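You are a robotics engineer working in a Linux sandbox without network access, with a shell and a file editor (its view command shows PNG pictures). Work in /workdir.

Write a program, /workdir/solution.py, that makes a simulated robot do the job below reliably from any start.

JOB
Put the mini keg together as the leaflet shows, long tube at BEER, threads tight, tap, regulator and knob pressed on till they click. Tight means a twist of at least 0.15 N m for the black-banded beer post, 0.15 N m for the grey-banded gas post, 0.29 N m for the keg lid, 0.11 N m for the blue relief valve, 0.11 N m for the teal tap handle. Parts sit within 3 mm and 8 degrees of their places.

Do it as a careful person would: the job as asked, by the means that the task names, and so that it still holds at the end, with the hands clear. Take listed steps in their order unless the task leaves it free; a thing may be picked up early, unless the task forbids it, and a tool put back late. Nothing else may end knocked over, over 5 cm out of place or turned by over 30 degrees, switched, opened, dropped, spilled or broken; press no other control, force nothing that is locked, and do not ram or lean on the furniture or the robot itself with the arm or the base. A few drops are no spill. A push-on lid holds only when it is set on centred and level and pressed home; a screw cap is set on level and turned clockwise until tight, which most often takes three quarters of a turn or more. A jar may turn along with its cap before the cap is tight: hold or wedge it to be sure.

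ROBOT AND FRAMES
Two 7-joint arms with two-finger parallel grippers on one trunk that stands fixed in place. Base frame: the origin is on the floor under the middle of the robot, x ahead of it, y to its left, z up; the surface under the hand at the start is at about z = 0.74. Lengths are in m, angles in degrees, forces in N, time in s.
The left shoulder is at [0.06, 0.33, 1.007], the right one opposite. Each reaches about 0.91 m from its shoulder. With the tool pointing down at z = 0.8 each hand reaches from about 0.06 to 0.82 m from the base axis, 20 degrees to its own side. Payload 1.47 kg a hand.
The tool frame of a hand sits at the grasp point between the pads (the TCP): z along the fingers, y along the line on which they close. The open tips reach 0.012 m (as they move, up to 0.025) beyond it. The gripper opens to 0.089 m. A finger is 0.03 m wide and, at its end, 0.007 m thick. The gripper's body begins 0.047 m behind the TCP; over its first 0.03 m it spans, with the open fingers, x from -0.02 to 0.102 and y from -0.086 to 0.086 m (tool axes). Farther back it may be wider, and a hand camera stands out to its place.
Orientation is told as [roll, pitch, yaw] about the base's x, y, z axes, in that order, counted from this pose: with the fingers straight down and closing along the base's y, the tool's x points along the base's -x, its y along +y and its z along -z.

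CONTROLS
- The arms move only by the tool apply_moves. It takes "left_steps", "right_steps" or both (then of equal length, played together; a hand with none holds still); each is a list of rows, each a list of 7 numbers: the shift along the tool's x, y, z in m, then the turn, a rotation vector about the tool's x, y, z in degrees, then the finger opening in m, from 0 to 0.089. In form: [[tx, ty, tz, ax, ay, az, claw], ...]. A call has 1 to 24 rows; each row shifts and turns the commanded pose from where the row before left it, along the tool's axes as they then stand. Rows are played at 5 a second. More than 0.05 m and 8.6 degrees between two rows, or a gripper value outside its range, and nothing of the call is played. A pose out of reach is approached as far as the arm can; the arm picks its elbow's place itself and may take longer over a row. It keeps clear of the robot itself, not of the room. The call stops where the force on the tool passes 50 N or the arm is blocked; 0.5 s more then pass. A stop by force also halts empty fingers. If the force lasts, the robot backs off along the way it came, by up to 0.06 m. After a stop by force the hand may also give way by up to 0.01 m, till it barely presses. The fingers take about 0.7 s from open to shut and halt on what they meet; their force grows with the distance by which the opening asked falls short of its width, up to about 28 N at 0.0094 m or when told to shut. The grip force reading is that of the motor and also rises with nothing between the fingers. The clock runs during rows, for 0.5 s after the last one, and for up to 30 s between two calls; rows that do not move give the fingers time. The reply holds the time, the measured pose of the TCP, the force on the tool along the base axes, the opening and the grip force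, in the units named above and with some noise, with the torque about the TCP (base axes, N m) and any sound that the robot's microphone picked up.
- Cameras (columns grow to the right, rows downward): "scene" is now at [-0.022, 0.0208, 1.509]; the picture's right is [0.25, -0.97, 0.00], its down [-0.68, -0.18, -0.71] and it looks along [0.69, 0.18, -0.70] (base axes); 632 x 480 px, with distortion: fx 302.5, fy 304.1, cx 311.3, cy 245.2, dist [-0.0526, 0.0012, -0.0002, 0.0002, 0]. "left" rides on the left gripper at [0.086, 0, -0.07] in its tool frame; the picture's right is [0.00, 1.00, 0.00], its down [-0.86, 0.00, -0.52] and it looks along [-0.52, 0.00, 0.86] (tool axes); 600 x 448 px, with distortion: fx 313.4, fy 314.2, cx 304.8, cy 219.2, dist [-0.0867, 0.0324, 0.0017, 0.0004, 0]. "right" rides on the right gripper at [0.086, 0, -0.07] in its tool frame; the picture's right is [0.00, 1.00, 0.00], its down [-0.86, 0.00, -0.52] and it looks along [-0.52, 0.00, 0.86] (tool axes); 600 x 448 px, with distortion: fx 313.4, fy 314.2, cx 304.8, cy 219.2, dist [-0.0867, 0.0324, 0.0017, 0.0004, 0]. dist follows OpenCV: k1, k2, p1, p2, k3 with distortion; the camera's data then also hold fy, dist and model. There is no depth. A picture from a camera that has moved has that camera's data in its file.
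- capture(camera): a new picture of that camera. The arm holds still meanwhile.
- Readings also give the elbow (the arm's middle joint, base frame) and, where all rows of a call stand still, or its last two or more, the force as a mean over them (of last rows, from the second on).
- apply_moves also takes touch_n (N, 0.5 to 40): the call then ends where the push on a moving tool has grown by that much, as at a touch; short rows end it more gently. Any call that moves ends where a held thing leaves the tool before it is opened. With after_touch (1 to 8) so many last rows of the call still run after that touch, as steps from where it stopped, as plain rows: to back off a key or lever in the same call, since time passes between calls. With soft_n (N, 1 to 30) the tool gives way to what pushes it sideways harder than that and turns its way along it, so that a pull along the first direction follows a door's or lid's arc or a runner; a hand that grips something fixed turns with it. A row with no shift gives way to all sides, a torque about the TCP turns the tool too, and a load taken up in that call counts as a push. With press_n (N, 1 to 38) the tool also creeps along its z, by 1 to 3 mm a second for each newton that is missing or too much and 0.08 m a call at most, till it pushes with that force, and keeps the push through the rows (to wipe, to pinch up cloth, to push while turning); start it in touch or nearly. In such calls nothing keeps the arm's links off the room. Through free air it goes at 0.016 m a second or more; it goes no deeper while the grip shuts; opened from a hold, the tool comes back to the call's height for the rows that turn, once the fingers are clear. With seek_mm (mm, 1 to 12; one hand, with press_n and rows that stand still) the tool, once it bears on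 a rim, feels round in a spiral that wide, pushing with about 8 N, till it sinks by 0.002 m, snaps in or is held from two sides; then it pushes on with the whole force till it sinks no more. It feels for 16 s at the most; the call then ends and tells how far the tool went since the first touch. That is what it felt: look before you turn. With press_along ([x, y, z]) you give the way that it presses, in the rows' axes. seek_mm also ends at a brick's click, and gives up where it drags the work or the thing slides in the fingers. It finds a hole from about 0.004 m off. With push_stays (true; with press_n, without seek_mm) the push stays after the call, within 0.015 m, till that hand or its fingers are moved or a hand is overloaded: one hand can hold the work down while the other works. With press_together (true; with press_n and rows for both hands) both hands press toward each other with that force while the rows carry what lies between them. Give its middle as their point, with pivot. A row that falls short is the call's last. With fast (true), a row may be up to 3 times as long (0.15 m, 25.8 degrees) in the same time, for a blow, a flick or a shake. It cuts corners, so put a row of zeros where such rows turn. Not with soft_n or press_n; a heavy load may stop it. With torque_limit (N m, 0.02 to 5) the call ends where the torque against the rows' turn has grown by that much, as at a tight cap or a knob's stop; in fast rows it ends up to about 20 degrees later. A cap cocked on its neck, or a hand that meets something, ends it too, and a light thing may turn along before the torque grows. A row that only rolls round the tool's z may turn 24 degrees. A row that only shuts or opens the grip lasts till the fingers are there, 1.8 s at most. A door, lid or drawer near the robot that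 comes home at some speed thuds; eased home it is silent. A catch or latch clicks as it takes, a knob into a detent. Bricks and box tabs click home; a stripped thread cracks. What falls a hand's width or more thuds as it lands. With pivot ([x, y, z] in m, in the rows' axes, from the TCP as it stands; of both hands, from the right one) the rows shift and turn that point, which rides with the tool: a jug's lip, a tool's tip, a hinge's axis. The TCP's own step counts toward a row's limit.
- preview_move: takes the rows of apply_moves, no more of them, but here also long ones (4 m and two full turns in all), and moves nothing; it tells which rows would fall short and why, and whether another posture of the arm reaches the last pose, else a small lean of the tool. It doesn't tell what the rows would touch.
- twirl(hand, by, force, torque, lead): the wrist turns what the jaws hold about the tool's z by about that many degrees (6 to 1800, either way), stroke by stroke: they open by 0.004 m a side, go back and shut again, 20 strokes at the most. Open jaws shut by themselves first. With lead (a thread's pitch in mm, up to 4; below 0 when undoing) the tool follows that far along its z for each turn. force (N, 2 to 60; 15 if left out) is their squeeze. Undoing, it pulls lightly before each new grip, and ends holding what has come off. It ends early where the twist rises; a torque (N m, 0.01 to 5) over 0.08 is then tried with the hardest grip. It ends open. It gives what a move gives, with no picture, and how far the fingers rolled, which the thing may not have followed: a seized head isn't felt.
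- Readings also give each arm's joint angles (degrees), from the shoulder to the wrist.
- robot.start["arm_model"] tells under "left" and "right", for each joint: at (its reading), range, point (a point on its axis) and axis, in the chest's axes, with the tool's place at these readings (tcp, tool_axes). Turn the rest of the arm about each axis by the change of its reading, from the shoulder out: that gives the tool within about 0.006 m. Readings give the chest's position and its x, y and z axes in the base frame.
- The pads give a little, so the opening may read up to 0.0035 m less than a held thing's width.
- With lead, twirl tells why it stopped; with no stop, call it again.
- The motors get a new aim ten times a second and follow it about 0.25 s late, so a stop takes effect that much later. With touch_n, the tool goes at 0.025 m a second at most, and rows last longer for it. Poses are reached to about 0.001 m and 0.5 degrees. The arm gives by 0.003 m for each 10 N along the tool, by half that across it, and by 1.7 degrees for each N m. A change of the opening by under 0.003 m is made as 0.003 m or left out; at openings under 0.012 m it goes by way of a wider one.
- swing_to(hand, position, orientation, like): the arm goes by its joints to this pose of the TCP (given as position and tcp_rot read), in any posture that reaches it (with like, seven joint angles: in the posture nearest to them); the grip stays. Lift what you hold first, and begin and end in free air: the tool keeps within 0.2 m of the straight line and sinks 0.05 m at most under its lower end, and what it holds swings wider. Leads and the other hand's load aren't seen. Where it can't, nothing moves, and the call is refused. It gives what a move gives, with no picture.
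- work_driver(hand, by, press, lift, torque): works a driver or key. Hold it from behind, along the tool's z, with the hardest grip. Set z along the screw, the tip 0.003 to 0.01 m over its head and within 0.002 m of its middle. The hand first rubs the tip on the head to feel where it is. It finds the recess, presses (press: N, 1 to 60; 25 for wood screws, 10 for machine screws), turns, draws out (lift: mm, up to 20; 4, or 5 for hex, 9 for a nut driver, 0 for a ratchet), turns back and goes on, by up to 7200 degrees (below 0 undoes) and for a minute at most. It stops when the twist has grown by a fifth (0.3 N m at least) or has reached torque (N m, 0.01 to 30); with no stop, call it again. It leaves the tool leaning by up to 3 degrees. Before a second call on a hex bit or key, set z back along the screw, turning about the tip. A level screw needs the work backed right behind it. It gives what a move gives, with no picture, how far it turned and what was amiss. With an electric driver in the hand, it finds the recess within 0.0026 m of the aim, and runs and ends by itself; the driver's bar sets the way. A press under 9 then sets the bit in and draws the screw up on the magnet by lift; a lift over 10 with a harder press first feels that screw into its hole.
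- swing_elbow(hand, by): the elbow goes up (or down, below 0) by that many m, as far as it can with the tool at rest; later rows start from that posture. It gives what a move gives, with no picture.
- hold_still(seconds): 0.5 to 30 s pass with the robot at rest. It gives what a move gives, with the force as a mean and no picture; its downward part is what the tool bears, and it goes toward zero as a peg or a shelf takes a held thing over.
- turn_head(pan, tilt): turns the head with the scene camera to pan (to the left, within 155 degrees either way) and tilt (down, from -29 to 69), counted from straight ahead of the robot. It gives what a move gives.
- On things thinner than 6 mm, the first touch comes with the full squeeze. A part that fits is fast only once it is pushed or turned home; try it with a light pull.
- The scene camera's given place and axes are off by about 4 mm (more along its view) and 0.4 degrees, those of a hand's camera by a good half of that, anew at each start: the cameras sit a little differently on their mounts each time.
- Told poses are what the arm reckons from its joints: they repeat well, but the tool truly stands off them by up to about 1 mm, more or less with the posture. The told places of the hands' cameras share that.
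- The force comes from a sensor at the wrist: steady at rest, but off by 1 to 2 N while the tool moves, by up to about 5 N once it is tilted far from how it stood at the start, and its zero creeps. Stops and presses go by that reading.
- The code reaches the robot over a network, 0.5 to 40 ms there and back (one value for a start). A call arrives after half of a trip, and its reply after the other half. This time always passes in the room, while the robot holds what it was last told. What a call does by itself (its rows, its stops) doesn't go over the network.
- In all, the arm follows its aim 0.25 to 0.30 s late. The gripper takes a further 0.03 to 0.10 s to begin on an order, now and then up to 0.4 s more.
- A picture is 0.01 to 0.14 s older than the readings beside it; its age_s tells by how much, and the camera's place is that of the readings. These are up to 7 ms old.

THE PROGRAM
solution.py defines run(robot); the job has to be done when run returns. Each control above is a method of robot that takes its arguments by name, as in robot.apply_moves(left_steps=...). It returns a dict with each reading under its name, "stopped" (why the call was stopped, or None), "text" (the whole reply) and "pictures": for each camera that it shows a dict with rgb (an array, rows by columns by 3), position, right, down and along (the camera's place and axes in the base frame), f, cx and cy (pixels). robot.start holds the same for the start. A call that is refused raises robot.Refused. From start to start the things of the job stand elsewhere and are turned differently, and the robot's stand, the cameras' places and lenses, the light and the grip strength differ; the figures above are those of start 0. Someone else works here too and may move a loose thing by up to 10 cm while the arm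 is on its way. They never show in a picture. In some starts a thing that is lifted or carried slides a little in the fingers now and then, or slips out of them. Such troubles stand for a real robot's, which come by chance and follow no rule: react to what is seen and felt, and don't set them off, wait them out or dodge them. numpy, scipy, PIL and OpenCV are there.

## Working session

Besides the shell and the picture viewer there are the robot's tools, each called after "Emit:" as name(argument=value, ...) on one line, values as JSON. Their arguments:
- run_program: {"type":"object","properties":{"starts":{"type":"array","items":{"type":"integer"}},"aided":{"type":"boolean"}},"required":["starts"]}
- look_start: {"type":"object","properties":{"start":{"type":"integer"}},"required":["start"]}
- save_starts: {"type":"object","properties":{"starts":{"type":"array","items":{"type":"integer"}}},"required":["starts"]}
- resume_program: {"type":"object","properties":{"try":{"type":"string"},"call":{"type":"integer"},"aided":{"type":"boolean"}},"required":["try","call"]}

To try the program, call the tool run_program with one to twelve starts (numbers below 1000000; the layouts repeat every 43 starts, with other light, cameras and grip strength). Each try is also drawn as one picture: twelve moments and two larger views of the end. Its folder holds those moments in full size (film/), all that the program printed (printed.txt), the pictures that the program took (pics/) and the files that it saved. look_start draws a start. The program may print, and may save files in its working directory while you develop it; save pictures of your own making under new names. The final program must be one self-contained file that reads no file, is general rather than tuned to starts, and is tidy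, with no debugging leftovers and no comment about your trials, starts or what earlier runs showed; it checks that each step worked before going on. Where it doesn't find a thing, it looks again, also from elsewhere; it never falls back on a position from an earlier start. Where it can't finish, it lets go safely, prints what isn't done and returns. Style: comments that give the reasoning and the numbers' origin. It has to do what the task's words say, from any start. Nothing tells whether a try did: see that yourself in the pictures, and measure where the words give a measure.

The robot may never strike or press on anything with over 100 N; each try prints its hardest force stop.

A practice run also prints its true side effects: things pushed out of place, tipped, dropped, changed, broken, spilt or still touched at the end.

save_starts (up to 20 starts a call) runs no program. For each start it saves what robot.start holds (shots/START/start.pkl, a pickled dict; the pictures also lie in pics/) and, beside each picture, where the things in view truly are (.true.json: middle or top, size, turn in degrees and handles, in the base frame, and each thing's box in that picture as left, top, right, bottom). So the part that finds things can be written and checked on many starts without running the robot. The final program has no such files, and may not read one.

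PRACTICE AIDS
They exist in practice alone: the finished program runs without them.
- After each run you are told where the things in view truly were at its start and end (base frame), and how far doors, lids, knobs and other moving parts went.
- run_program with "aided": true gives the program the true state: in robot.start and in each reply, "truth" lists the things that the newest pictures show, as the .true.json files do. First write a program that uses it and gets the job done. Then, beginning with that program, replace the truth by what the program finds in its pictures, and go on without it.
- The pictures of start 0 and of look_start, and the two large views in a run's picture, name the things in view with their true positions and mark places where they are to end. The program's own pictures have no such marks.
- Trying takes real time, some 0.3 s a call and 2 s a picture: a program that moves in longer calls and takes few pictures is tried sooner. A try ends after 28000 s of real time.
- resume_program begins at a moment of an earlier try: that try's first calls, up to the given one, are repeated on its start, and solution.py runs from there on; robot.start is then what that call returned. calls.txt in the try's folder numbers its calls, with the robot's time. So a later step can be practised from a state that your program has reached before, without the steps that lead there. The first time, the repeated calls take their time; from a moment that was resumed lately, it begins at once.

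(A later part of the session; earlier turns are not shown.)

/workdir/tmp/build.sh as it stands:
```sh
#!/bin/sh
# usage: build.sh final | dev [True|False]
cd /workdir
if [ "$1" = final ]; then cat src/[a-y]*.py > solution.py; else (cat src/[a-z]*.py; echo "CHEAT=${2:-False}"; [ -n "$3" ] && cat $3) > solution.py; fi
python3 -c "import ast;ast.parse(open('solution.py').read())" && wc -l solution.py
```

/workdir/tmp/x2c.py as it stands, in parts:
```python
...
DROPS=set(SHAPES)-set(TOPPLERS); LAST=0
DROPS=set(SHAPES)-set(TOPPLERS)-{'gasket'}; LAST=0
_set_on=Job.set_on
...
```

```bash
cd /workdir && (time timeout 550 python3 tmp/t40.py valve,knob,gasket,tap,regulator,lid '03[0-5]*' '038*') 2>&1 | cut -c1-200 | tail -40
```

```text
033_start4 074 valve  s 0.44 err 0.4 nose 0 lean 180 true 180 rim -1.00
033_start4 092 valve  s 0.45 err 0.1 nose 0 lean 180 true 180 rim -1.00
033_start4 110 valve  s 0.45 err 0.2 nose 0 lean 180 true 180 rim -1.00
033_start4 128 valve  s 0.44 err 0.4 nose 0 lean 180 true 180 rim -1.00
033_start4 146 valve  s 0.46 err 0.7 nose 0 lean 180 true 180 rim -1.00
033_start4 164 valve  s 0.43 err 0.4 nose 0 lean 180 true 180 rim -1.00
033_start4 182 valve  s 0.44 err 0.2 nose 0 lean 180 true 180 rim -1.00
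034_start20 068 gasket  s 0.58 err 0.8 nose 0 lean 0 true 180 rim -1.00
034_start20 100 tap  s 0.34 err 2.5 nose 0 lean 0 true 0 rim -1.00
034_start23 065 gasket  s 0.53 err 1.2 nose 0 lean 0 true 180 rim -1.00
034_start24 089 lid  s 0.27 err 0.8 nose 0 lean 180 true 180 rim -1.00
034_start24 090 lid  s 0.30 err 2.0 nose 0 lean 180 true 180 rim -1.00
034_start24 106 valve  s 0.48 err 0.9 nose 0 lean 180 true 180 rim -1.00
034_start24 123 valve  s 0.48 err 0.6 nose 0 lean 180 true 180 rim -1.00
034_start24 140 valve  s 0.49 err 0.6 nose 0 lean 180 true 180 rim -1.00
038_start51 110 gasket  s 0.52 err 0.9 nose 0 lean 0 true 180 rim -1.00
038_start52 160 valve  s 0.39 err 1.2 nose 0 lean 180 true 180 rim -1.00
038_start52 170 valve  s 0.38 err 1.2 nose 0 lean 180 true 180 rim -1.00
038_start52 180 valve  s 0.35 err 0.9 nose 0 lean 180 true 180 rim -1.00
038_start54 107 lid  s 0.26 err 0.6 nose 0 lean 180 true 180 rim -1.00
038_start54 108 lid  s 0.27 err 0.6 nose 0 lean 180 true 180 rim -1.00
038_start54 225 regulator  s 0.28 err 1.2 nose 6 lean 0 true 0 rim -1.00
038_start54 235 regulator  s 0.46 err 0.5 nose 12 lean 0 true 0 rim -1.00
038_start55 117 lid  s 0.27 err 2.0 nose 0 lean 180 true 180 rim -1.00
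038_start55 118 lid  s 0.29 err 2.6 nose 0 lean 180 true 180 rim -1.00
038_start57 249 regulator  s 0.41 err 0.9 nose -6 lean 0 true 0 rim -1.00
038_start58 223 knob  s 0.43 err 0.9 nose 0 lean 180 true 180 rim -1.00
038_start58 224 knob  s 0.27 err 0.9 nose 0 lean 180 true 180 rim -1.00
038_start59 121 lid  s 0.39 err 0.9 nose 0 lean 180 true 180 rim -1.00
038_start59 122 lid  s 0.40 err 0.7 nose 0 lean 180 true 180 rim -1.00
gasket 50 score min 0.47 med 0.58 err med 0.6 max 1.6  [-1. -1. -1. -1. -1. -1. -1. -1.]
lid 71 score min 0.06 med 0.47 err med 0.6 max 2.6  [-1. -1. -1. -1. -1. -1. -1. -1.]
valve 49 score min 0.35 med 0.59 err med 0.6 max 2.1  [-1. -1. -1. -1. -1. -1. -1. -1.]
tap 33 score min 0.24 med 0.32 err med 0.8 max 2.5 [-1.  1.  2.  3. -1. -2. -2. -1. -1.  1.  1.  0.  0.  1.  3.  3.  2. -1. -1.  0.  0.  1. -1.  2.  0.  2. -1.  0.  2.  0.  2.  0.  0.] [-1. -1. -1. -1
regulator 36 score min 0.22 med 0.40 err med 0.7 max 1.5 [ 2.  2. -1.  2. -3.  1.  4.  1.  0. -3. -1.  1.  2.  0.  1.  1.  0. -2.  0. -1. -1.  2. -1.  5.  6. 12.  1. -3. -2. -1. -6.  0. -1. -1.  0. -2
knob 30 score min 0.27 med 0.51 err med 1.0 max 1.7  [-1. -1. -1. -1. -1. -1. -1. -1.]

real	0m37.105s
user	0m35.327s
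sys	0m1.946s
```

```bash
cd /workdir && (time FIRST=1 timeout 570 python3 tmp/t42.py '037*' '038*') 2>&1 | cut -c1-160 | grep -v ghost | tail -50
```

```text
037_start44 first 50s
037_start45 first 175s
037_start46 first 50s
037_start47 first 71s
037_start48 first 52s
037_start49 first 56s
037_start56 first 42s
037_start64 first 44s
038_start50 first 41s
038_start51 first 40s
038_start52 first 50s
038_start54 first 35s
038_start55 first 47s
038_start57 first 174s
038_start58 first 54s
038_start59 first 45s
long tube  up    true [0.33 0.34 0.36] med 0.44 false [0.19 0.22] rival [0.   0.   0.39]
long tube  lying true [] med 0.00 false [0.18 0.19 0.23] rival []
short tube up    true [0.22 0.28 0.32] med 0.41 false [] rival [0.   0.   0.67]
short tube lying true [] med 0.00 false [0.15] rival []
poppet     up    true [0.37 0.37 0.39] med 0.44 false [] rival [0.64 0.66 0.77]
gas post   up    true [0.26 0.27 0.28] med 0.35 false [] rival [0. 0. 0.]
beer post  up    true [0.27 0.32 0.33] med 0.42 false [] rival [0. 0. 0.]
gasket     up    true [0.51 0.57 0.58] med 0.62 false [0.2 0.2 0.2] rival [0. 0. 0.]
gasket     lying true [] med 0.00 false [0.15 0.16] rival []
lid        up    true [0.49 0.5  0.5 ] med 0.58 false [0.18] rival [0.3  0.32 0.33]
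lid        lying true [] med 0.00 false [0.15 0.18 0.21] rival []
valve      up    true [0.53 0.57 0.57] med 0.63 false [] rival [0.86 0.88 0.92]
tap        up    true [0.22 0.23 0.25] med 0.32 false [] rival [0. 0. 0.]
regulator  up    true [0.16 0.23 0.26] med 0.31 false [] rival [0. 0. 0.]
handle     up    true [0.49 0.5  0.5 ] med 0.57 false [] rival [0.41 0.44 0.62]
knob       up    true [0.48 0.5  0.54] med 0.58 false [] rival [0.72 0.73 0.79]

real	8m59.982s
user	17m38.734s
sys	0m3.504s
```

```bash
cd /workdir && sed "s/^DROPS=set(SHAPES)-set(TOPPLERS)-{'gasket'}; LAST=0/DROPS={'valve','tap','knob'}; LAST=0/" tmp/x2c.py > tmp/x2d.py && grep -n "^DROPS" tmp/x2d.py && sh tmp/build.sh dev False tmp/x2d.py && df -h /workdir | tail -1 && du -sh runs
```

```text
33:DROPS=set(SHAPES)-set(TOPPLERS); LAST=0
34:DROPS={'valve','tap','knob'}; LAST=0
2319 solution.py
/dev/vda        252G   13G   69G  16% /
11G	runs
```

Emit:
run_program(starts=[61,62,63,65,66,67,68,69], aided=true)

```text
start 61: the program ran to its end; ended at 1139 s after 653 calls; force stops 1, the hardest at 50 N; side effects: none; picture: runs/039_start61/film.png
truly, at the start (base frame, m): long dip tube middle [0.617, 0.272, 0.82], turned -86.0 degrees; poppet middle [0.624, 0.176, 0.772], turned -86.0 degrees; short dip tube middle [0.701, 0.109, 0.759], turned -76.0 degrees; poppet middle [0.627, 0.128, 0.772], turned -86.0 degrees; lid gasket middle [0.386, 0.062, 0.743], turned 78.0 degrees; black-banded beer post middle [0.5, 0.124, 0.76], turned -180.0 degrees; black beer tap middle [0.601, -0.195, 0.772], turned 79.0 degrees; grey-banded gas post middle [0.439, 0.319, 0.76], turned -66.0 degrees; grey gas regulator middle [0.717, -0.301, 0.772], turned -46.0 degrees; blue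 relief valve middle [0.749, -0.14, 0.75], turned 21.0 degrees; teal tap handle middle [0.563, -0.256, 0.767], turned 66.0 degrees; yellow pressure knob middle [0.444, -0.208, 0.747], turned -66.0 degrees; mini keg middle [0.55, -0.05, 0.843], turned -90.0 degrees; tube stand middle [0.622, 0.2, 0.754], turned -86.0 degrees; valve rest middle [0.52, -0.32, 0.745], turned -90.0 degrees; blue gas hose middle [0.395, 0.459, 0.744]
truly, at the end (base frame, m): lid gasket middle [0.57, -0.013, 0.903], turned 45.0 degrees; black-banded beer post middle [0.531, -0.116, 0.92], turned -167.0 degrees; black beer tap middle [0.515, -0.116, 0.959], turned -89.0 degrees; grey-banded gas post middle [0.531, 0.02, 0.92], turned 15.0 degrees; grey gas regulator middle [0.526, 0.02, 0.958], turned -88.0 degrees; keg lid middle [0.531, -0.048, 0.915], turned -36.0 degrees; blue relief valve middle [0.782, -0.217, 0.75], turned 25.0 degrees; teal tap handle middle [0.531, -0.116, 1.006], turned 77.0 degrees; yellow pressure knob middle [0.531, 0.02, 0.986], turned -51.0 degrees; blue hose plug middle [0.361, 0.549, 0.748], turned 0.0 degrees; knurled bonnet middle [0.41, -0.65, 0.75], turned 90.0 degrees; worn washer middle [0.41, -0.55, 0.744], turned -90.0 degrees; blue hose plug middle [0.429, 0.549, 0.748], turned 0.0 degrees; red hose plug middle [0.476, 0.549, 0.748], turned 0.0 degrees; blue gas hose middle [0.395, 0.459, 0.744]; new washer middle [0.51, -0.55, 0.756], turned -90.0 degrees
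t344 DROP gasket off [0.011 0.034]
t344 gasket: dropped
t372 LYING gasket [0.56, -0.015, 0.931] 26 MISSED
t384 BAD CONFIRM gasket
t401 gasket: it could not be fetched
t428 LYING gasket [0.56, -0.015, 0.931] 26 MISSED
t442 BAD CONFIRM gasket
t453 gasket: the fingers shut to 0 mm
t481 LYING gasket [0.56, -0.015, 0.931] 26 MISSED
t496 gasket: it is no longer where it was
t502 FAILED gasket dev stop
t505 no plan lid [ 0.147 -0.004  0.74 ]
t698 valve: it is no longer where it was
t725 LYING valve [0.782, -0.217, 0.75] 180 MISSED
t738 valve: the arm was stopped on its way
t764 LYING valve [0.782, -0.217, 0.75] 180 found
t777 valve: the arm was stopped on its way
t804 LYING valve [0.782, -0.217, 0.75] 180 found
t820 valve: the arm fell short
t826 FAILED valve dev stop
t840 DROP tap [ 0.59 -0.19  0.99]
t840 tap: dropped
t865 LYING tap [0.61, -0.169, 0.75] 99 found
t966 OK tap 137s
t1077 DROP knob [ 0.44 -0.21  0.8 ]
t1077 knob: dropped
t1135 OK knob 68s
real 1455 cpu 159

start 62: the program ran to its end; ended at 1415 s after 777 calls; force stops 0; side effects: none; picture: runs/039_start62/film.png
truly, at the start (base frame, m): long dip tube middle [0.636, 0.22, 0.82], turned -83.0 degrees; poppet middle [0.647, 0.125, 0.772], turned -83.0 degrees; short dip tube middle [0.702, 0.055, 0.745], turned -131.0 degrees; poppet middle [0.653, 0.077, 0.772], turned -83.0 degrees; lid gasket middle [0.417, 0.093, 0.743], turned -12.0 degrees; black-banded beer post middle [0.463, 0.165, 0.76], turned -126.0 degrees; black beer tap middle [0.725, -0.273, 0.772], turned -18.0 degrees; grey-banded gas post middle [0.408, -0.104, 0.76], turned -90.0 degrees; grey gas regulator middle [0.582, -0.35, 0.772], turned 17.0 degrees; keg lid middle [0.52, -0.27, 0.749], turned 71.0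 degrees; blue relief valve middle [0.418, -0.196, 0.75], turned -14.0 degrees; teal tap handle middle [0.694, -0.405, 0.767], turned -71.0 degrees; yellow pressure knob middle [0.395, -0.262, 0.747], turned 172.0 degrees; tube stand middle [0.645, 0.149, 0.754], turned -83.0 degrees; mini keg middle [0.55, -0.1, 0.843], turned -90.0 degrees; valve rest middle [0.52, -0.37, 0.745], turned -90.0 degrees
truly, at the end (base frame, m): lid gasket middle [0.553, -0.031, 0.908], turned -45.0 degrees; black-banded beer post middle [0.549, -0.17, 0.92], turned -112.0 degrees; black beer tap middle [0.533, -0.169, 0.959], turned -91.0 degrees; grey-banded gas post middle [0.553, -0.034, 0.92], turned -153.0 degrees; grey gas regulator middle [0.548, -0.034, 0.958], turned -90.0 degrees; keg lid middle [0.551, -0.102, 0.915], turned -174.0 degrees; blue relief valve middle [0.551, -0.102, 0.929], turned 107.0 degrees; teal tap handle middle [0.549, -0.17, 1.006], turned -96.0 degrees; yellow pressure knob middle [0.553, -0.034, 0.986], turned 143.0 degrees; blue hose plug middle [0.361, 0.499, 0.748], turned 0.0 degrees; worn washer middle [0.41, -0.6, 0.744], turned -90.0 degrees; blue hose plug middle [0.429, 0.499, 0.748], turned 0.0 degrees; knurled bonnet middle [0.41, -0.7, 0.75], turned 90.0 degrees; new washer middle [0.51, -0.6, 0.756], turned -90.0 degrees; red hose plug middle [0.476, 0.499, 0.748], turned 0.0 degrees; washer block middle [0.51, -0.6, 0.749], turned -90.0 degrees
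t50 LYING short tube [0.702, 0.055, 0.745] 85 found
t420 DROP gasket off [0.007 0.039]
t420 gasket: dropped
t448 LYING gasket [0.557, -0.059, 0.932] 28 MISSED
t464 BAD CONFIRM gasket
t483 gasket: it could not be fetched
t512 LYING gasket [0.557, -0.059, 0.932] 28 MISSED
t529 BAD CONFIRM gasket
t546 gasket: it could not be fetched
t574 LYING gasket [0.557, -0.059, 0.932] 28 MISSED
t606 LYING gasket [0.557, -0.059, 0.932] 28 MISSED
t634 BAD CONFIRM gasket
t647 gasket: it is no longer where it was
t653 FAILED gasket dev stop
t772 BAD CONFIRM lid
t882 DROP valve [ 0.43 -0.19  0.99]
t882 valve: dropped
t907 LYING valve [0.418, -0.189, 0.75] 37 found
t1000 OK valve 130s
t1017 DROP tap [ 0.6  -0.21  1.04]
t1017 tap: dropped
t1042 LYING tap [0.69, -0.392, 0.75] 98 found
t1042 LYING handle [0.706, -0.443, 0.752] 87 found
t1154 OK tap 155s
t1315 knob: it is no longer where it was
t1355 DROP knob [ 0.35 -0.3   0.99]
t1355 knob: dropped
t1411 OK knob 101s
real 1771 cpu 237

start 63: the program ran to its end; ended at 1215 s after 695 calls; force stops 0; side effects: none; picture: runs/039_start63/film.png
truly, at the start (base frame, m): long dip tube middle [0.598, 0.288, 0.82], turned -110.0 degrees; poppet middle [0.566, 0.198, 0.772], turned -110.0 degrees; short dip tube middle [0.698, 0.296, 0.759], turned 3.0 degrees; poppet middle [0.549, 0.152, 0.772], turned -110.0 degrees; lid gasket middle [0.706, 0.364, 0.743], turned 162.0 degrees; black-banded beer post middle [0.418, 0.177, 0.76], turned 86.0 degrees; black beer tap middle [0.704, -0.191, 0.772], turned -149.0 degrees; grey-banded gas post middle [0.412, -0.043, 0.76], turned -34.0 degrees; grey gas regulator middle [0.695, -0.308, 0.772], turned 47.0 degrees; keg lid middle [0.578, -0.389, 0.749], turned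 -63.0 degrees; blue relief valve middle [0.621, -0.269, 0.75], turned -35.0 degrees; teal tap handle middle [0.364, -0.212, 0.767], turned -120.0 degrees; yellow pressure knob middle [0.44, -0.238, 0.747], turned -122.0 degrees; valve rest middle [0.52, -0.27, 0.745], turned -90.0 degrees; mini keg middle [0.55, 0.0, 0.843], turned -90.0 degrees; tube stand middle [0.574, 0.22, 0.754], turned -110.0 degrees
truly, at the end (base frame, m): lid gasket middle [0.503, -0.024, 0.903], turned 155.0 degrees; black-banded beer post middle [0.55, -0.068, 0.92], turned 102.0 degrees; black beer tap middle [0.534, -0.068, 0.959], turned -90.0 degrees; grey-banded gas post middle [0.55, 0.068, 0.92], turned -141.0 degrees; grey gas regulator middle [0.546, 0.068, 0.958], turned -87.0 degrees; keg lid middle [0.55, 0.0, 0.915], turned -60.0 degrees; blue relief valve middle [0.55, 0.0, 0.929], turned 17.0 degrees; teal tap handle middle [0.55, -0.068, 1.006], turned -66.0 degrees; yellow pressure knob middle [0.55, 0.068, 0.986], turned -122.0 degrees; blue hose plug middle [0.361, 0.599, 0.748], turned 0.0 degrees; knurled bonnet middle [0.41, -0.6, 0.75], turned 90.0 degrees; blue hose plug middle [0.429, 0.599, 0.748], turned 0.0 degrees; blue gas hose middle [0.395, 0.509, 0.744]; worn washer middle [0.41, -0.5, 0.744], turned -90.0 degrees; red hose plug middle [0.476, 0.599, 0.748], turned 0.0 degrees; new washer middle [0.51, -0.5, 0.756], turned -90.0 degrees
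t100 long tube: the long tube slipped out
t290 beer post: the beer post slipped out
t314 LYING beer post [0.403, 0.146, 0.752] 90 found
t436 DROP gasket off [-0.041 -0.024]
t436 gasket: dropped
t464 LYING gasket [0.509, -0.021, 0.911] 18 MISSED
t478 BAD CONFIRM gasket
t482 gasket: it is no longer where it was
t509 LYING gasket [0.509, -0.021, 0.911] 18 MISSED
t523 BAD CONFIRM gasket
t528 gasket: it is no longer where it was
t555 LYING gasket [0.509, -0.021, 0.911] 18 MISSED
t571 gasket: it is no longer where it was
t576 FAILED gasket dev stop
t723 DROP valve [ 0.61 -0.23  1.01]
t723 valve: dropped
t824 OK valve 112s
t836 DROP tap [ 0.62 -0.14  1.06]
t836 tap: dropped
t878 tap: the tap slipped out
t903 LYING tap [0.617, -0.194, 0.75] 99 found
t998 OK tap 174s
t1008 BAD CONFIRM regulator
t1112 knob: it is no longer where it was
t1153 DROP knob [ 0.5  -0.19  0.91]
t1153 knob: dropped
t1210 OK knob 103s
real 1514 cpu 163

start 65: the program ran to its end; ended at 1835 s after 974 calls; force stops 0; side effects: none; picture: runs/039_start65/film.png
truly, at the start (base frame, m): long dip tube middle [0.649, 0.346, 0.82], turned -96.0 degrees; poppet middle [0.639, 0.25, 0.772], turned -96.0 degrees; short dip tube middle [0.518, 0.177, 0.759], turned -155.0 degrees; poppet middle [0.634, 0.202, 0.772], turned -96.0 degrees; lid gasket middle [0.454, 0.25, 0.743], turned -76.0 degrees; black-banded beer post middle [0.624, -0.091, 0.76], turned 123.0 degrees; black beer tap middle [0.596, -0.153, 0.772], turned 81.0 degrees; grey-banded gas post middle [0.486, 0.338, 0.76], turned -14.0 degrees; grey gas regulator middle [0.588, -0.312, 0.772], turned -113.0 degrees; keg lid middle [0.387, -0.133, 0.749], turned 60.0 degrees; blue relief valve middle [0.418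, -0.297, 0.75], turned -79.0 degrees; teal tap handle middle [0.356, 0.007, 0.767], turned 50.0 degrees; yellow pressure knob middle [0.589, -0.216, 0.747], turned 89.0 degrees; mini keg middle [0.55, 0.05, 0.843], turned -90.0 degrees; tube stand middle [0.642, 0.274, 0.754], turned -96.0 degrees; valve rest middle [0.52, -0.22, 0.745], turned -90.0 degrees
truly, at the end (base frame, m): lid gasket middle [0.51, 0.083, 0.903], turned -49.0 degrees; black-banded beer post middle [0.551, -0.019, 0.92], turned -79.0 degrees; black beer tap middle [0.535, -0.019, 0.959], turned -90.0 degrees; grey-banded gas post middle [0.55, 0.117, 0.92], turned -2.0 degrees; grey gas regulator middle [0.546, 0.117, 0.958], turned -87.0 degrees; keg lid middle [0.551, 0.049, 0.915], turned -49.0 degrees; blue relief valve middle [0.551, 0.049, 0.929], turned -75.0 degrees; teal tap handle middle [0.551, -0.019, 1.006], turned 85.0 degrees; yellow pressure knob middle [0.55, 0.117, 0.986], turned 96.0 degrees; knurled bonnet middle [0.41, -0.55, 0.75], turned 90.0 degrees; blue hose plug middle [0.361, 0.648, 0.748], turned 0.0 degrees; blue gas hose middle [0.395, 0.559, 0.744]; blue hose plug middle [0.429, 0.648, 0.748], turned 0.0 degrees; red hose plug middle [0.476, 0.648, 0.748], turned 0.0 degrees; worn washer middle [0.41, -0.45, 0.744], turned -90.0 degrees; red gas hose middle [0.51, 0.559, 0.744]
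t268 LYING poppet [0.508, 0.003, 0.906] 90 MISSED
t302 LYING poppet [0.508, 0.003, 0.906] 90 MISSED
t603 DROP gasket off [-0.007  0.016]
t603 gasket: dropped
t608 NOT SEEN gasket
t631 LYING gasket [0.545, 0.069, 0.914] 23 MISSED
t631 MISSED handle [-0.195 -0.043  0.74 ]
t647 BAD CONFIRM gasket
t659 gasket: it is no longer where it was
t666 NOT SEEN gasket
t687 LYING gasket [0.545, 0.069, 0.914] 23 MISSED
t703 BAD CONFIRM gasket
t707 gasket: it is no longer where it was
t713 NOT SEEN gasket
t735 LYING gasket [0.545, 0.069, 0.914] 23 MISSED
t735 MISSED handle [-0.196 -0.043  0.74 ]
t751 BAD CONFIRM gasket
t768 gasket: the fingers shut to 0 mm
t773 NOT SEEN gasket
t773 FAILED gasket dev stop
t932 lid: the arm fell short
t1071 DROP valve [ 0.42 -0.3   1.01]
t1071 valve: dropped
t1096 LYING valve [0.414, -0.232, 0.75] 180 MISSED
t1248 OK valve 189s
t1262 tap: the tap slipped out
t1288 LYING tap [0.614, -0.191, 0.75] 99 found
t1316 DROP tap [ 0.53 -0.17  0.82]
t1316 tap: dropped
t1341 LYING tap [0.564, -0.17, 0.75] 99 found
t1430 OK tap 182s
t1444 regulator: the regulator slipped out
t1469 LYING regulator [0.605, -0.259, 0.754] 93 found
t1522 regulator: the regulator slipped out
t1550 LYING regulator [0.561, -0.087, 0.754] 93 found
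t1602 regulator: the regulator slipped out
t1627 LYING regulator [0.364, -0.095, 0.76] 74 found
t1773 DROP knob [ 0.55 -0.17  1.09]
t1773 knob: dropped
t1831 OK knob 74s
real 2195 cpu 289

start 66: the program ran to its end; ended at 1091 s after 625 calls; force stops 0; side effects: none; picture: runs/039_start66/film.png
truly, at the start (base frame, m): long dip tube middle [0.663, 0.305, 0.82], turned -98.0 degrees; poppet middle [0.649, 0.21, 0.772], turned -98.0 degrees; short dip tube middle [0.581, 0.266, 0.759], turned 104.0 degrees; poppet middle [0.642, 0.163, 0.772], turned -98.0 degrees; lid gasket middle [0.434, 0.25, 0.743], turned 103.0 degrees; black-banded beer post middle [0.568, 0.343, 0.76], turned 88.0 degrees; black beer tap middle [0.601, -0.261, 0.772], turned -113.0 degrees; grey-banded gas post middle [0.36, 0.156, 0.76], turned 74.0 degrees; grey gas regulator middle [0.512, -0.397, 0.772], turned 175.0 degrees; keg lid middle [0.454, -0.191, 0.749], turned -33.0 degrees; blue relief valve middle [0.458, -0.294, 0.75], turned 88.0 degrees; teal tap handle middle [0.415, -0.034, 0.767], turned 0.0 degrees; yellow pressure knob middle [0.368, -0.236, 0.747], turned -93.0 degrees; valve rest middle [0.52, -0.27, 0.745], turned -90.0 degrees; mini keg middle [0.55, 0.0, 0.843], turned -90.0 degrees; tube stand middle [0.652, 0.234, 0.754], turned -98.0 degrees
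truly, at the end (base frame, m): lid gasket middle [0.522, 0.085, 0.908], turned 161.0 degrees; black-banded beer post middle [0.53, -0.055, 0.92], turned 104.0 degrees; black beer tap middle [0.514, -0.054, 0.959], turned -92.0 degrees; grey-banded gas post middle [0.521, 0.081, 0.92], turned -171.0 degrees; grey gas regulator middle [0.517, 0.081, 0.958], turned -87.0 degrees; keg lid middle [0.526, 0.013, 0.915], turned 2.0 degrees; blue relief valve middle [0.526, 0.013, 0.929], turned -73.0 degrees; teal tap handle middle [0.53, -0.055, 1.006], turned -76.0 degrees; yellow pressure knob middle [0.521, 0.081, 0.986], turned -175.0 degrees; blue hose plug middle [0.361, 0.599, 0.748], turned 0.0 degrees; knurled bonnet middle [0.41, -0.6, 0.75], turned 90.0 degrees; blue hose plug middle [0.429, 0.599, 0.748], turned 0.0 degrees; blue gas hose middle [0.395, 0.509, 0.744]; worn washer middle [0.41, -0.5, 0.744], turned -90.0 degrees; red hose plug middle [0.476, 0.599, 0.748], turned 0.0 degrees; new washer middle [0.51, -0.5, 0.756], turned -90.0 degrees
t341 DROP gasket off [0.009 0.043]
t341 gasket: dropped
t367 LYING gasket [0.557, 0.053, 0.924] 52 MISSED
t382 BAD CONFIRM gasket
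t401 gasket: it could not be fetched
t428 LYING gasket [0.557, 0.053, 0.924] 52 MISSED
t444 BAD CONFIRM gasket
t461 gasket: the fingers shut to 0 mm
t489 LYING gasket [0.557, 0.053, 0.924] 52 MISSED
t519 LYING gasket [0.557, 0.053, 0.924] 52 MISSED
t544 no plan gasket [0.005 0.06  0.91 ]
t571 gasket: it is no longer where it was
t576 FAILED gasket dev stop
t680 DROP valve [ 0.46 -0.26  1.01]
t680 valve: dropped
t705 LYING valve [0.462, -0.279, 0.75] 37 found
t812 OK valve 144s
t824 DROP tap [ 0.62 -0.27  0.97]
t824 tap: dropped
t885 OK tap 74s
t1030 DROP knob [ 0.41 -0.14  1.06]
t1030 knob: dropped
t1087 OK knob 74s
real 1449 cpu 183

start 67: the program ran to its end; ended at 1274 s after 770 calls; force stops 0; side effects: mk beer head on the floor; mk knob on the floor; picture: runs/039_start67/film.png
truly, at the start (base frame, m): long dip tube middle [0.652, 0.298, 0.82], turned -93.0 degrees; poppet middle [0.647, 0.202, 0.772], turned -93.0 degrees; short dip tube middle [0.531, 0.19, 0.759], turned -111.0 degrees; poppet middle [0.644, 0.154, 0.772], turned -93.0 degrees; lid gasket middle [0.454, 0.166, 0.743], turned -53.0 degrees; black-banded beer post middle [0.56, 0.138, 0.76], turned 87.0 degrees; black beer tap middle [0.655, -0.139, 0.772], turned 79.0 degrees; grey-banded gas post middle [0.492, 0.319, 0.76], turned 15.0 degrees; grey gas regulator middle [0.688, -0.289, 0.772], turned 78.0 degrees; keg lid middle [0.389, 0.056, 0.749], turned -109.0 degrees; blue relief valve middle [0.379, -0.309, 0.75], turned 131.0 degrees; teal tap handle middle [0.625, -0.317, 0.767], turned -102.0 degrees; yellow pressure knob middle [0.343, -0.21, 0.747], turned 82.0 degrees; mini keg middle [0.55, 0.0, 0.843], turned -90.0 degrees; tube stand middle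 [0.648, 0.226, 0.754], turned -93.0 degrees; valve rest middle [0.52, -0.27, 0.745], turned -90.0 degrees
truly, at the end (base frame, m): lid gasket middle [0.5, 0.239, 0.743], turned -88.0 degrees; black-banded beer post middle [0.55, -0.068, 0.92], turned 113.0 degrees; black beer tap middle [0.016, -0.365, 0.01], turned 88.0 degrees; grey-banded gas post middle [0.55, 0.068, 0.92], turned 23.0 degrees; grey gas regulator middle [0.546, 0.068, 0.958], turned -90.0 degrees; keg lid middle [0.55, 0.0, 0.915], turned -170.0 degrees; blue relief valve middle [0.55, 0.0, 0.929], turned -127.0 degrees; teal tap handle middle [0.625, -0.317, 0.767], turned -102.0 degrees; yellow pressure knob middle [-0.093, -0.315, 0.007], turned 81.0 degrees; blue hose plug middle [0.361, 0.599, 0.748], turned 0.0 degrees; knurled bonnet middle [0.41, -0.6, 0.75], turned 90.0 degrees; blue hose plug middle [0.429, 0.599, 0.748], turned 0.0 degrees; blue gas hose middle [0.395, 0.509, 0.744]; worn washer middle [0.41, -0.5, 0.744], turned -90.0 degrees; red hose plug middle [0.476, 0.599, 0.748], turned 0.0 degrees; new washer middle [0.51, -0.5, 0.756], turned -90.0 degrees
t49 MISSED valve [-0.172 -0.31   0.74 ]
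t365 DROP gasket off [-0.012  0.019]
t365 gasket: dropped
t370 NOT SEEN gasket
t392 LYING gasket [0.542, 0.023, 0.913] 22 MISSED
t392 MISSED valve [-0.173 -0.31   0.74 ]
t407 BAD CONFIRM gasket
t426 gasket: it could not be fetched
t432 NOT SEEN gasket
t454 LYING gasket [0.542, 0.023, 0.913] 22 MISSED
t468 BAD CONFIRM gasket
t472 gasket: it is no longer where it was
t478 NOT SEEN gasket
t501 LYING gasket [0.542, 0.023, 0.913] 22 MISSED
t533 LYING gasket [0.542, 0.023, 0.913] 22 MISSED
t573 FAILED gasket dev stop
t670 DROP valve [ 0.47 -0.15  1.  ]
t670 valve: dropped
t697 LYING valve [0.505, -0.17, 0.75] 180 MISSED
t838 OK valve 180s
t854 DROP tap [ 0.62 -0.12  1.05]
t854 tap: dropped
t883 LYING tap [0.016, -0.365, 0.01] 99 MISSED
t883 MISSED knob [-0.643 -0.315  0.   ]
t907 LYING tap [0.016, -0.365, 0.01] 99 MISSED
t907 MISSED knob [-0.643 -0.315  0.   ]
t919 tap: it was not found
t950 LYING tap [0.016, -0.365, 0.01] 99 MISSED
t950 MISSED knob [-0.643 -0.315  0.   ]
t976 LYING tap [0.016, -0.365, 0.01] 99 MISSED
t976 MISSED knob [-0.643 -0.315  0.   ]
t987 tap: it was not found
t1019 LYING tap [0.016, -0.365, 0.01] 99 MISSED
t1019 MISSED knob [-0.643 -0.315  0.   ]
t1045 LYING tap [0.016, -0.365, 0.01] 99 MISSED
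t1045 MISSED knob [-0.643 -0.315  0.   ]
t1056 tap: it was not found
t1066 FAILED tap dev stop
t1104 SKIP handle
t1104 knob: it was not found
t1131 MISSED knob [-0.644 -0.315  0.   ]
t1155 MISSED knob [-0.644 -0.315  0.   ]
t1158 knob: it was not found
t1185 MISSED knob [-0.643 -0.315  0.   ]
t1207 MISSED knob [-0.643 -0.315  0.   ]
t1210 knob: it was not found
t1236 MISSED knob [-0.643 -0.315  0.   ]
t1259 MISSED knob [-0.643 -0.315  0.   ]
t1262 knob: it was not found
t1267 FAILED knob dev stop
real 1604 cpu 230

start 68: the program ran to its end; ended at 1076 s after 583 calls; force stops 0; side effects: none; picture: runs/039_start68/film.png
truly, at the start (base frame, m): long dip tube middle [0.599, 0.302, 0.82], turned -111.0 degrees; poppet middle [0.564, 0.212, 0.772], turned -111.0 degrees; short dip tube middle [0.7, 0.251, 0.759], turned 129.0 degrees; poppet middle [0.547, 0.167, 0.772], turned -111.0 degrees; lid gasket middle [0.448, 0.272, 0.743], turned 9.0 degrees; black-banded beer post middle [0.433, 0.139, 0.76], turned 104.0 degrees; black beer tap middle [0.669, -0.242, 0.772], turned 33.0 degrees; grey-banded gas post middle [0.596, 0.384, 0.76], turned -62.0 degrees; grey gas regulator middle [0.757, -0.222, 0.772], turned -96.0 degrees; keg lid middle [0.364, -0.38, 0.749], turned -80.0 degrees; blue relief valve middle [0.382, -0.079, 0.75], turned -43.0 degrees; teal tap handle middle [0.49, -0.14, 0.767], turned 101.0 degrees; yellow pressure knob middle [0.599, -0.228, 0.747], turned -63.0 degrees; valve rest middle [0.52, -0.27, 0.745], turned -90.0 degrees; mini keg middle [0.55, 0.0, 0.843], turned -90.0 degrees; worn washer middle [0.41, -0.5, 0.744], turned -90.0 degrees
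truly, at the end (base frame, m): lid gasket middle [0.589, 0.025, 0.914], turned 31.0 degrees; black-banded beer post middle [0.55, -0.068, 0.92], turned 130.0 degrees; black beer tap middle [0.534, -0.068, 0.959], turned -89.0 degrees; grey-banded gas post middle [0.55, 0.068, 0.92], turned -47.0 degrees; grey gas regulator middle [0.546, 0.068, 0.958], turned -91.0 degrees; keg lid middle [0.544, -0.005, 0.92], turned -60.0 degrees; blue relief valve middle [0.382, -0.079, 0.75], turned -43.0 degrees; teal tap handle middle [0.55, -0.068, 1.006], turned -91.0 degrees; yellow pressure knob middle [0.55, 0.068, 0.986], turned -63.0 degrees; blue hose plug middle [0.361, 0.599, 0.748], turned 0.0 degrees; knurled bonnet middle [0.41, -0.6, 0.75], turned 90.0 degrees; blue hose plug middle [0.429, 0.599, 0.748], turned 0.0 degrees; blue gas hose middle [0.395, 0.509, 0.744]; worn washer middle [0.41, -0.5, 0.744], turned -90.0 degrees; red hose plug middle [0.476, 0.599, 0.748], turned 0.0 degrees; new washer middle [0.51, -0.5, 0.756], turned -90.0 degrees
t348 DROP gasket off [0.033 0.011]
t348 gasket: dropped
t376 LYING gasket [0.585, 0.016, 0.912] 19 MISSED
t390 BAD CONFIRM gasket
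t395 gasket: it is no longer where it was
t423 LYING gasket [0.585, 0.016, 0.912] 19 MISSED
t436 BAD CONFIRM gasket
t440 gasket: it is no longer where it was
t469 LYING gasket [0.585, 0.016, 0.912] 19 MISSED
t484 gasket: it is no longer where it was
t490 FAILED gasket dev stop
t544 lid: it has tipped in the fingers
t594 lid: it is no longer where it was
t668 BAD CONFIRM lid
t670 lid: it was not found again on the keg
t676 NOT HOME lid [-5.2 -6.4 -8. ] 25
t676 NOT SEEN lid
t722 no plan lid [0.205 0.308 0.769]
t722 lid: no hand gets at it
t748 NOT HOME lid [-5.2 -6.5 -8. ] 25
t748 NOT SEEN lid
t748 FAILED lid dev stop
t751 SKIP valve
t764 DROP tap [ 0.66 -0.23  1.01]
t764 tap: dropped
t794 LYING tap [0.684, -0.238, 0.75] 99 found
t892 OK tap 141s
t1013 DROP knob [ 0.6  -0.23  0.88]
t1013 knob: dropped
t1072 OK knob 70s
real 1328 cpu 166

start 69: the program ran to its end; ended at 1320 s after 717 calls; force stops 0; side effects: none; picture: runs/039_start69/film.png
truly, at the start (base frame, m): long dip tube middle [0.651, 0.32, 0.82], turned -89.0 degrees; poppet middle [0.653, 0.224, 0.772], turned -89.0 degrees; short dip tube middle [0.733, 0.294, 0.759], turned 166.0 degrees; poppet middle [0.654, 0.176, 0.772], turned -89.0 degrees; lid gasket middle [0.54, 0.238, 0.743], turned 159.0 degrees; black-banded beer post middle [0.528, -0.157, 0.76], turned -54.0 degrees; black beer tap middle [0.773, -0.154, 0.772], turned 78.0 degrees; grey-banded gas post middle [0.508, 0.094, 0.76], turned 35.0 degrees; grey gas regulator middle [0.691, -0.173, 0.772], turned 141.0 degrees; keg lid middle [0.791, -0.363, 0.749], turned 4.0 degrees; blue relief valve middle [0.68, -0.301, 0.75], turned 96.0 degrees; teal tap handle middle [0.58, -0.196, 0.767], turned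 -159.0 degrees; yellow pressure knob middle [0.505, -0.378, 0.747], turned 83.0 degrees; valve rest middle [0.62, -0.27, 0.745], turned -90.0 degrees; mini keg middle [0.65, 0.0, 0.843], turned -90.0 degrees
truly, at the end (base frame, m): lid gasket middle [0.599, 0.012, 0.903], turned 173.0 degrees; black-banded beer post middle [0.65, -0.068, 0.92], turned -48.0 degrees; black beer tap middle [0.634, -0.069, 0.959], turned -88.0 degrees; grey-banded gas post middle [0.65, 0.068, 0.92], turned 32.0 degrees; grey gas regulator middle [0.645, 0.068, 0.958], turned -90.0 degrees; keg lid middle [0.65, 0.0, 0.915], turned 46.0 degrees; blue relief valve middle [0.464, 0.297, 0.75], turned 110.0 degrees; teal tap handle middle [0.65, -0.068, 1.006], turned -102.0 degrees; yellow pressure knob middle [0.65, 0.068, 0.986], turned 24.0 degrees; blue hose plug middle [0.461, 0.599, 0.748], turned 0.0 degrees; knurled bonnet middle [0.51, -0.6, 0.75], turned 90.0 degrees; blue gas hose middle [0.495, 0.509, 0.744]; blue hose plug middle [0.529, 0.599, 0.748], turned 0.0 degrees; worn washer middle [0.51, -0.5, 0.744], turned -90.0 degrees; red hose plug middle [0.576, 0.599, 0.748], turned 0.0 degrees; new washer middle [0.61, -0.5, 0.756], turned -90.0 degrees
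t395 DROP gasket off [-0.041  0.003]
t395 gasket: dropped
t425 LYING gasket [0.606, 0.006, 0.912] 18 MISSED
t441 BAD CONFIRM gasket
t444 gasket: the fingers shut to 0 mm
t474 LYING gasket [0.606, 0.006, 0.912] 18 MISSED
t489 BAD CONFIRM gasket
t493 gasket: the fingers shut to 0 mm
t521 LYING gasket [0.606, 0.006, 0.912] 18 MISSED
t537 gasket: it is no longer where it was
t543 FAILED gasket dev stop
t714 DROP valve [ 0.63 -0.02  1.01]
t714 valve: dropped
t739 LYING valve [0.602, -0.156, 0.75] 180 MISSED
t752 BAD CONFIRM valve
t800 LYING valve [0.48, -0.12, 0.75] 180 MISSED
t810 BAD CONFIRM valve
t844 valve: it is no longer where it was
t872 LYING valve [0.457, -0.243, 0.75] 180 MISSED
t915 valve: it is no longer where it was
t921 FAILED valve dev stop
t943 DROP tap [ 0.67 -0.07  1.02]
t943 tap: dropped
t968 LYING tap [0.768, -0.177, 0.75] 99 found
t1023 LYING tap [0.494, -0.26, 0.75] 98 found
t1101 OK tap 176s
t1258 DROP knob [ 0.51 -0.38  1.08]
t1258 knob: dropped
t1316 OK knob 70s
real 1613 cpu 164
```

```bash
cd /workdir && for s in 68 69; do echo "--- $s"; awk '/DROP gasket/{f=1} /FAILED gasket/{f=0} f' runs/039_start$s/log.txt | grep -v "sweep\| fly " | cut -c1-230 | head -32; done
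```

```text
--- 68
!! DROP gasket off [0.033 0.011]
!! gasket: dropped
#186 t349.5 l let_go n1  0.5961 0.0321 0.9721 h-30.2 t-1.3 F0.2,-0.7,0.2  g33.7/0 q3=1 q7=-1 
#187 t350.7 l rise n3  0.5964 0.0322 1.0115 h-30.2 t-1.3 F0.1,-0.6,-0.2  g33.7/0 q3=1 q7=-1 
#189   pic 036 view_keg gasket
      keg [ 0.5495  0.0012 -0.0694] err [-0.5  1.2] yaw -90.0
      CHECK gasket None 0
!! LYING gasket [0.585, 0.016, 0.912] 19 MISSED
stock [('gasket', [0.626, 0.482, 0.74], 0), ('lid', [0.365, -0.38, 0.74], 0), ('valve', [0.382, -0.079, 0.74], 0), ('tap', [0.66, -0.228, 0.74], 0), ('regulator', [0.762, -0.222, 0.74], 0), ('handle', [0.49, -0.14, 0.74], 0), ('kn
== plan gasket left cost 2.8 tilt 0 width 10 pick [  0.6384   0.5027   0.7675 330.       0.    ] place [  0.5616   0.0222   0.9425 330.       0.    ]
#207 t383.7 r swing_elbow n0 by=0.3 0.4350 -0.0986 1.0223 h0.0 t22.1 F0.0,-0.1,0.2  g0.0/21 q3=15 q7=41 
#210   pic 045 approach gasket
      confirm err [  47.9  466.4 -148.6] nose None moved 468.0
!! BAD CONFIRM gasket
== plan gasket left cost 29.5 tilt 0 width 0 pick [  0.6144   0.4954   0.7851 234.9204   0.    ] place [  0.3632  -0.0154   0.7851 315.       0.    ]
#212   pic 046 approach gasket
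!! gasket: it is no longer where it was
#213 t395.9 l let_go n1  0.6142 0.4945 0.8195 h-125.0 t-0.0 F0.3,-0.4,0.4  g34.7/0 q3=-10 q7=-146 
#214 t397.1 l rise n3  0.6141 0.4951 0.8591 h-125.0 t-0.0 F-0.3,-0.4,0.0  g34.7/0 q3=-10 q7=-146 
#216   pic 047 view_keg gasket
      keg [0.5494 0.0011 0.0506] err [-0.6  1.1] yaw -90.0
      CHECK gasket None 0
!! LYING gasket [0.585, 0.016, 0.912] 19 MISSED
stock [('gasket', [0.51, 0.482, 0.74], 0), ('lid', [0.365, -0.38, 0.74], 0), ('valve', [0.381, -0.079, 0.74], 0), ('tap', [0.66, -0.228, 0.74], 0), ('regulator', [0.763, -0.221, 0.74], 0), ('handle', [0.49, -0.139, 0.74], 0), ('kn
== plan gasket left cost 2.8 tilt 0 width 10 pick [  0.5224   0.5026   0.7675 330.       0.    ] place [  0.5615   0.0221   0.9425 330.       0.    ]
#236   pic 056 approach gasket
      confirm err [ -67.6  466.3 -148.6] nose None moved 472.0
!! BAD CONFIRM gasket
== plan gasket left cost 29.5 tilt 0 width 0 pick [  0.4989   0.4952   0.7851 235.1146   0.    ] place [  0.3632  -0.0154   0.7851 315.       0.    ]
#238   pic 057 approach gasket
!! gasket: it is no longer where it was
#239 t441.3 l let_go n1  0.4988 0.4952 0.8198 h-124.7 t-0.0 F-0.1,-0.6,0.1  g34.7/0 q3=-36 q7=-156 
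--- 69
!! DROP gasket off [-0.041  0.003]
!! gasket: dropped
#210 t395.6 l let_go n1  0.5926 0.0205 0.9733 h45.2 t0.0 F0.0,0.0,0.1  g32.5/0 q3=32 q7=85 
#211 t396.5 l rise n2  0.5926 0.0209 1.0129 h45.2 t0.0 F0.0,-0.2,0.0  g32.5/0 q3=32 q7=84 
#213   pic 037 view_keg gasket
      keg [ 0.6499 -0.     -0.1346] err [-0.1 -0. ] yaw -90.0
      CHECK gasket None 0
#214 t403.5 l swing_elbow n0 by=0.3 0.6585 0.0012 1.0294 h-169.3 t-12.1 F-0.1,-0.1,0.4  g0.0/17 q3=6 q7=-135 
#224 t416.7 r swing_elbow n0 by=0.3 0.3409 -0.5802 1.0997 h-29.7 t0.2 F0.0,-0.4,-0.3  g0.0/17 q3=-25 q7=-3 
!! LYING gasket [0.606, 0.006, 0.912] 18 MISSED
stock [('gasket', [0.73, 0.48, 0.74], 0), ('lid', [0.789, -0.364, 0.74], 0), ('valve', [0.678, -0.302, 0.74], 0), ('tap', [0.755, -0.151, 0.74], 0), ('regulator', [0.686, -0.178, 0.74], 0), ('handle', [0.578, -0.196, 0.74], 0), ('
== plan gasket left cost 3.2 tilt 0 width 10 pick [ 0.7208  0.5028  0.7675 22.5     0.    ] place [ 0.6328  0.0171  0.9425 45.      0.    ]
#234 t437.2 l swing_elbow n0 by=0.3 0.3392 0.5795 1.1002 h29.9 t-0.1 F-0.1,0.1,-0.1  g0.0/17 q3=-26 q7=-3 
#236   pic 046 approach gasket
      confirm err [ 126.9  477.2 -159. ] nose None moved 490.0
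!! BAD CONFIRM gasket
#237 t443.3 l descend n10 touch_=5.0 0.7234 0.5052 0.7676 h22.9 t-0.0 F0.2,0.0,-0.1  g22.9/0 q3=-15 q7=2 
#238 t444.2 l grasp n1  0.7234 0.5051 0.7676 h22.9 t-0.0 F0.3,-0.2,0.0  g0.0/19 q3=-15 q7=2 
!! gasket: the fingers shut to 0 mm
#239 t445.2 l let_go n1  0.7234 0.5051 0.7676 h22.9 t-0.0 F0.4,0.0,-0.1  g11.9/0 q3=-15 q7=2 
#240 t446.4 l rise n3  0.7228 0.5059 0.8072 h22.9 t0.1 F0.2,0.2,0.0  g11.9/0 q3=-15 q7=2 
#242   pic 047 view_keg gasket
      keg [ 0.6506 -0.0001 -0.2546] err [ 0.6 -0.1] yaw -90.0
      CHECK gasket None 0
!! LYING gasket [0.606, 0.006, 0.912] 18 MISSED
stock [('gasket', [0.615, 0.481, 0.74], 0), ('lid', [0.79, -0.364, 0.74], 0), ('valve', [0.678, -0.302, 0.74], 0), ('tap', [0.754, -0.153, 0.74], 0), ('regulator', [0.686, -0.178, 0.74], 0), ('handle', [0.578, -0.196, 0.74], 0), (
== plan gasket left cost 3.0 tilt 0 width 10 pick [ 0.6055  0.5035  0.7675 22.5     0.    ] place [ 0.6335  0.017   0.9425 45.      0.    ]
#262   pic 056 approach gasket
      confirm err [  12.3  476.5 -159. ] nose None moved 475.0
!! BAD CONFIRM gasket
#263 t491.6 l descend n10 touch_=5.0 0.6099 0.5043 0.7674 h22.4 t0.2 F-0.2,0.1,0.1  g22.9/0 q3=-25 q7=-10 
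#264 t492.6 l grasp n1  0.6100 0.5044 0.7675 h22.4 t-0.3 F-0.1,-0.2,0.0  g0.0/19 q3=-26 q7=-10 
```

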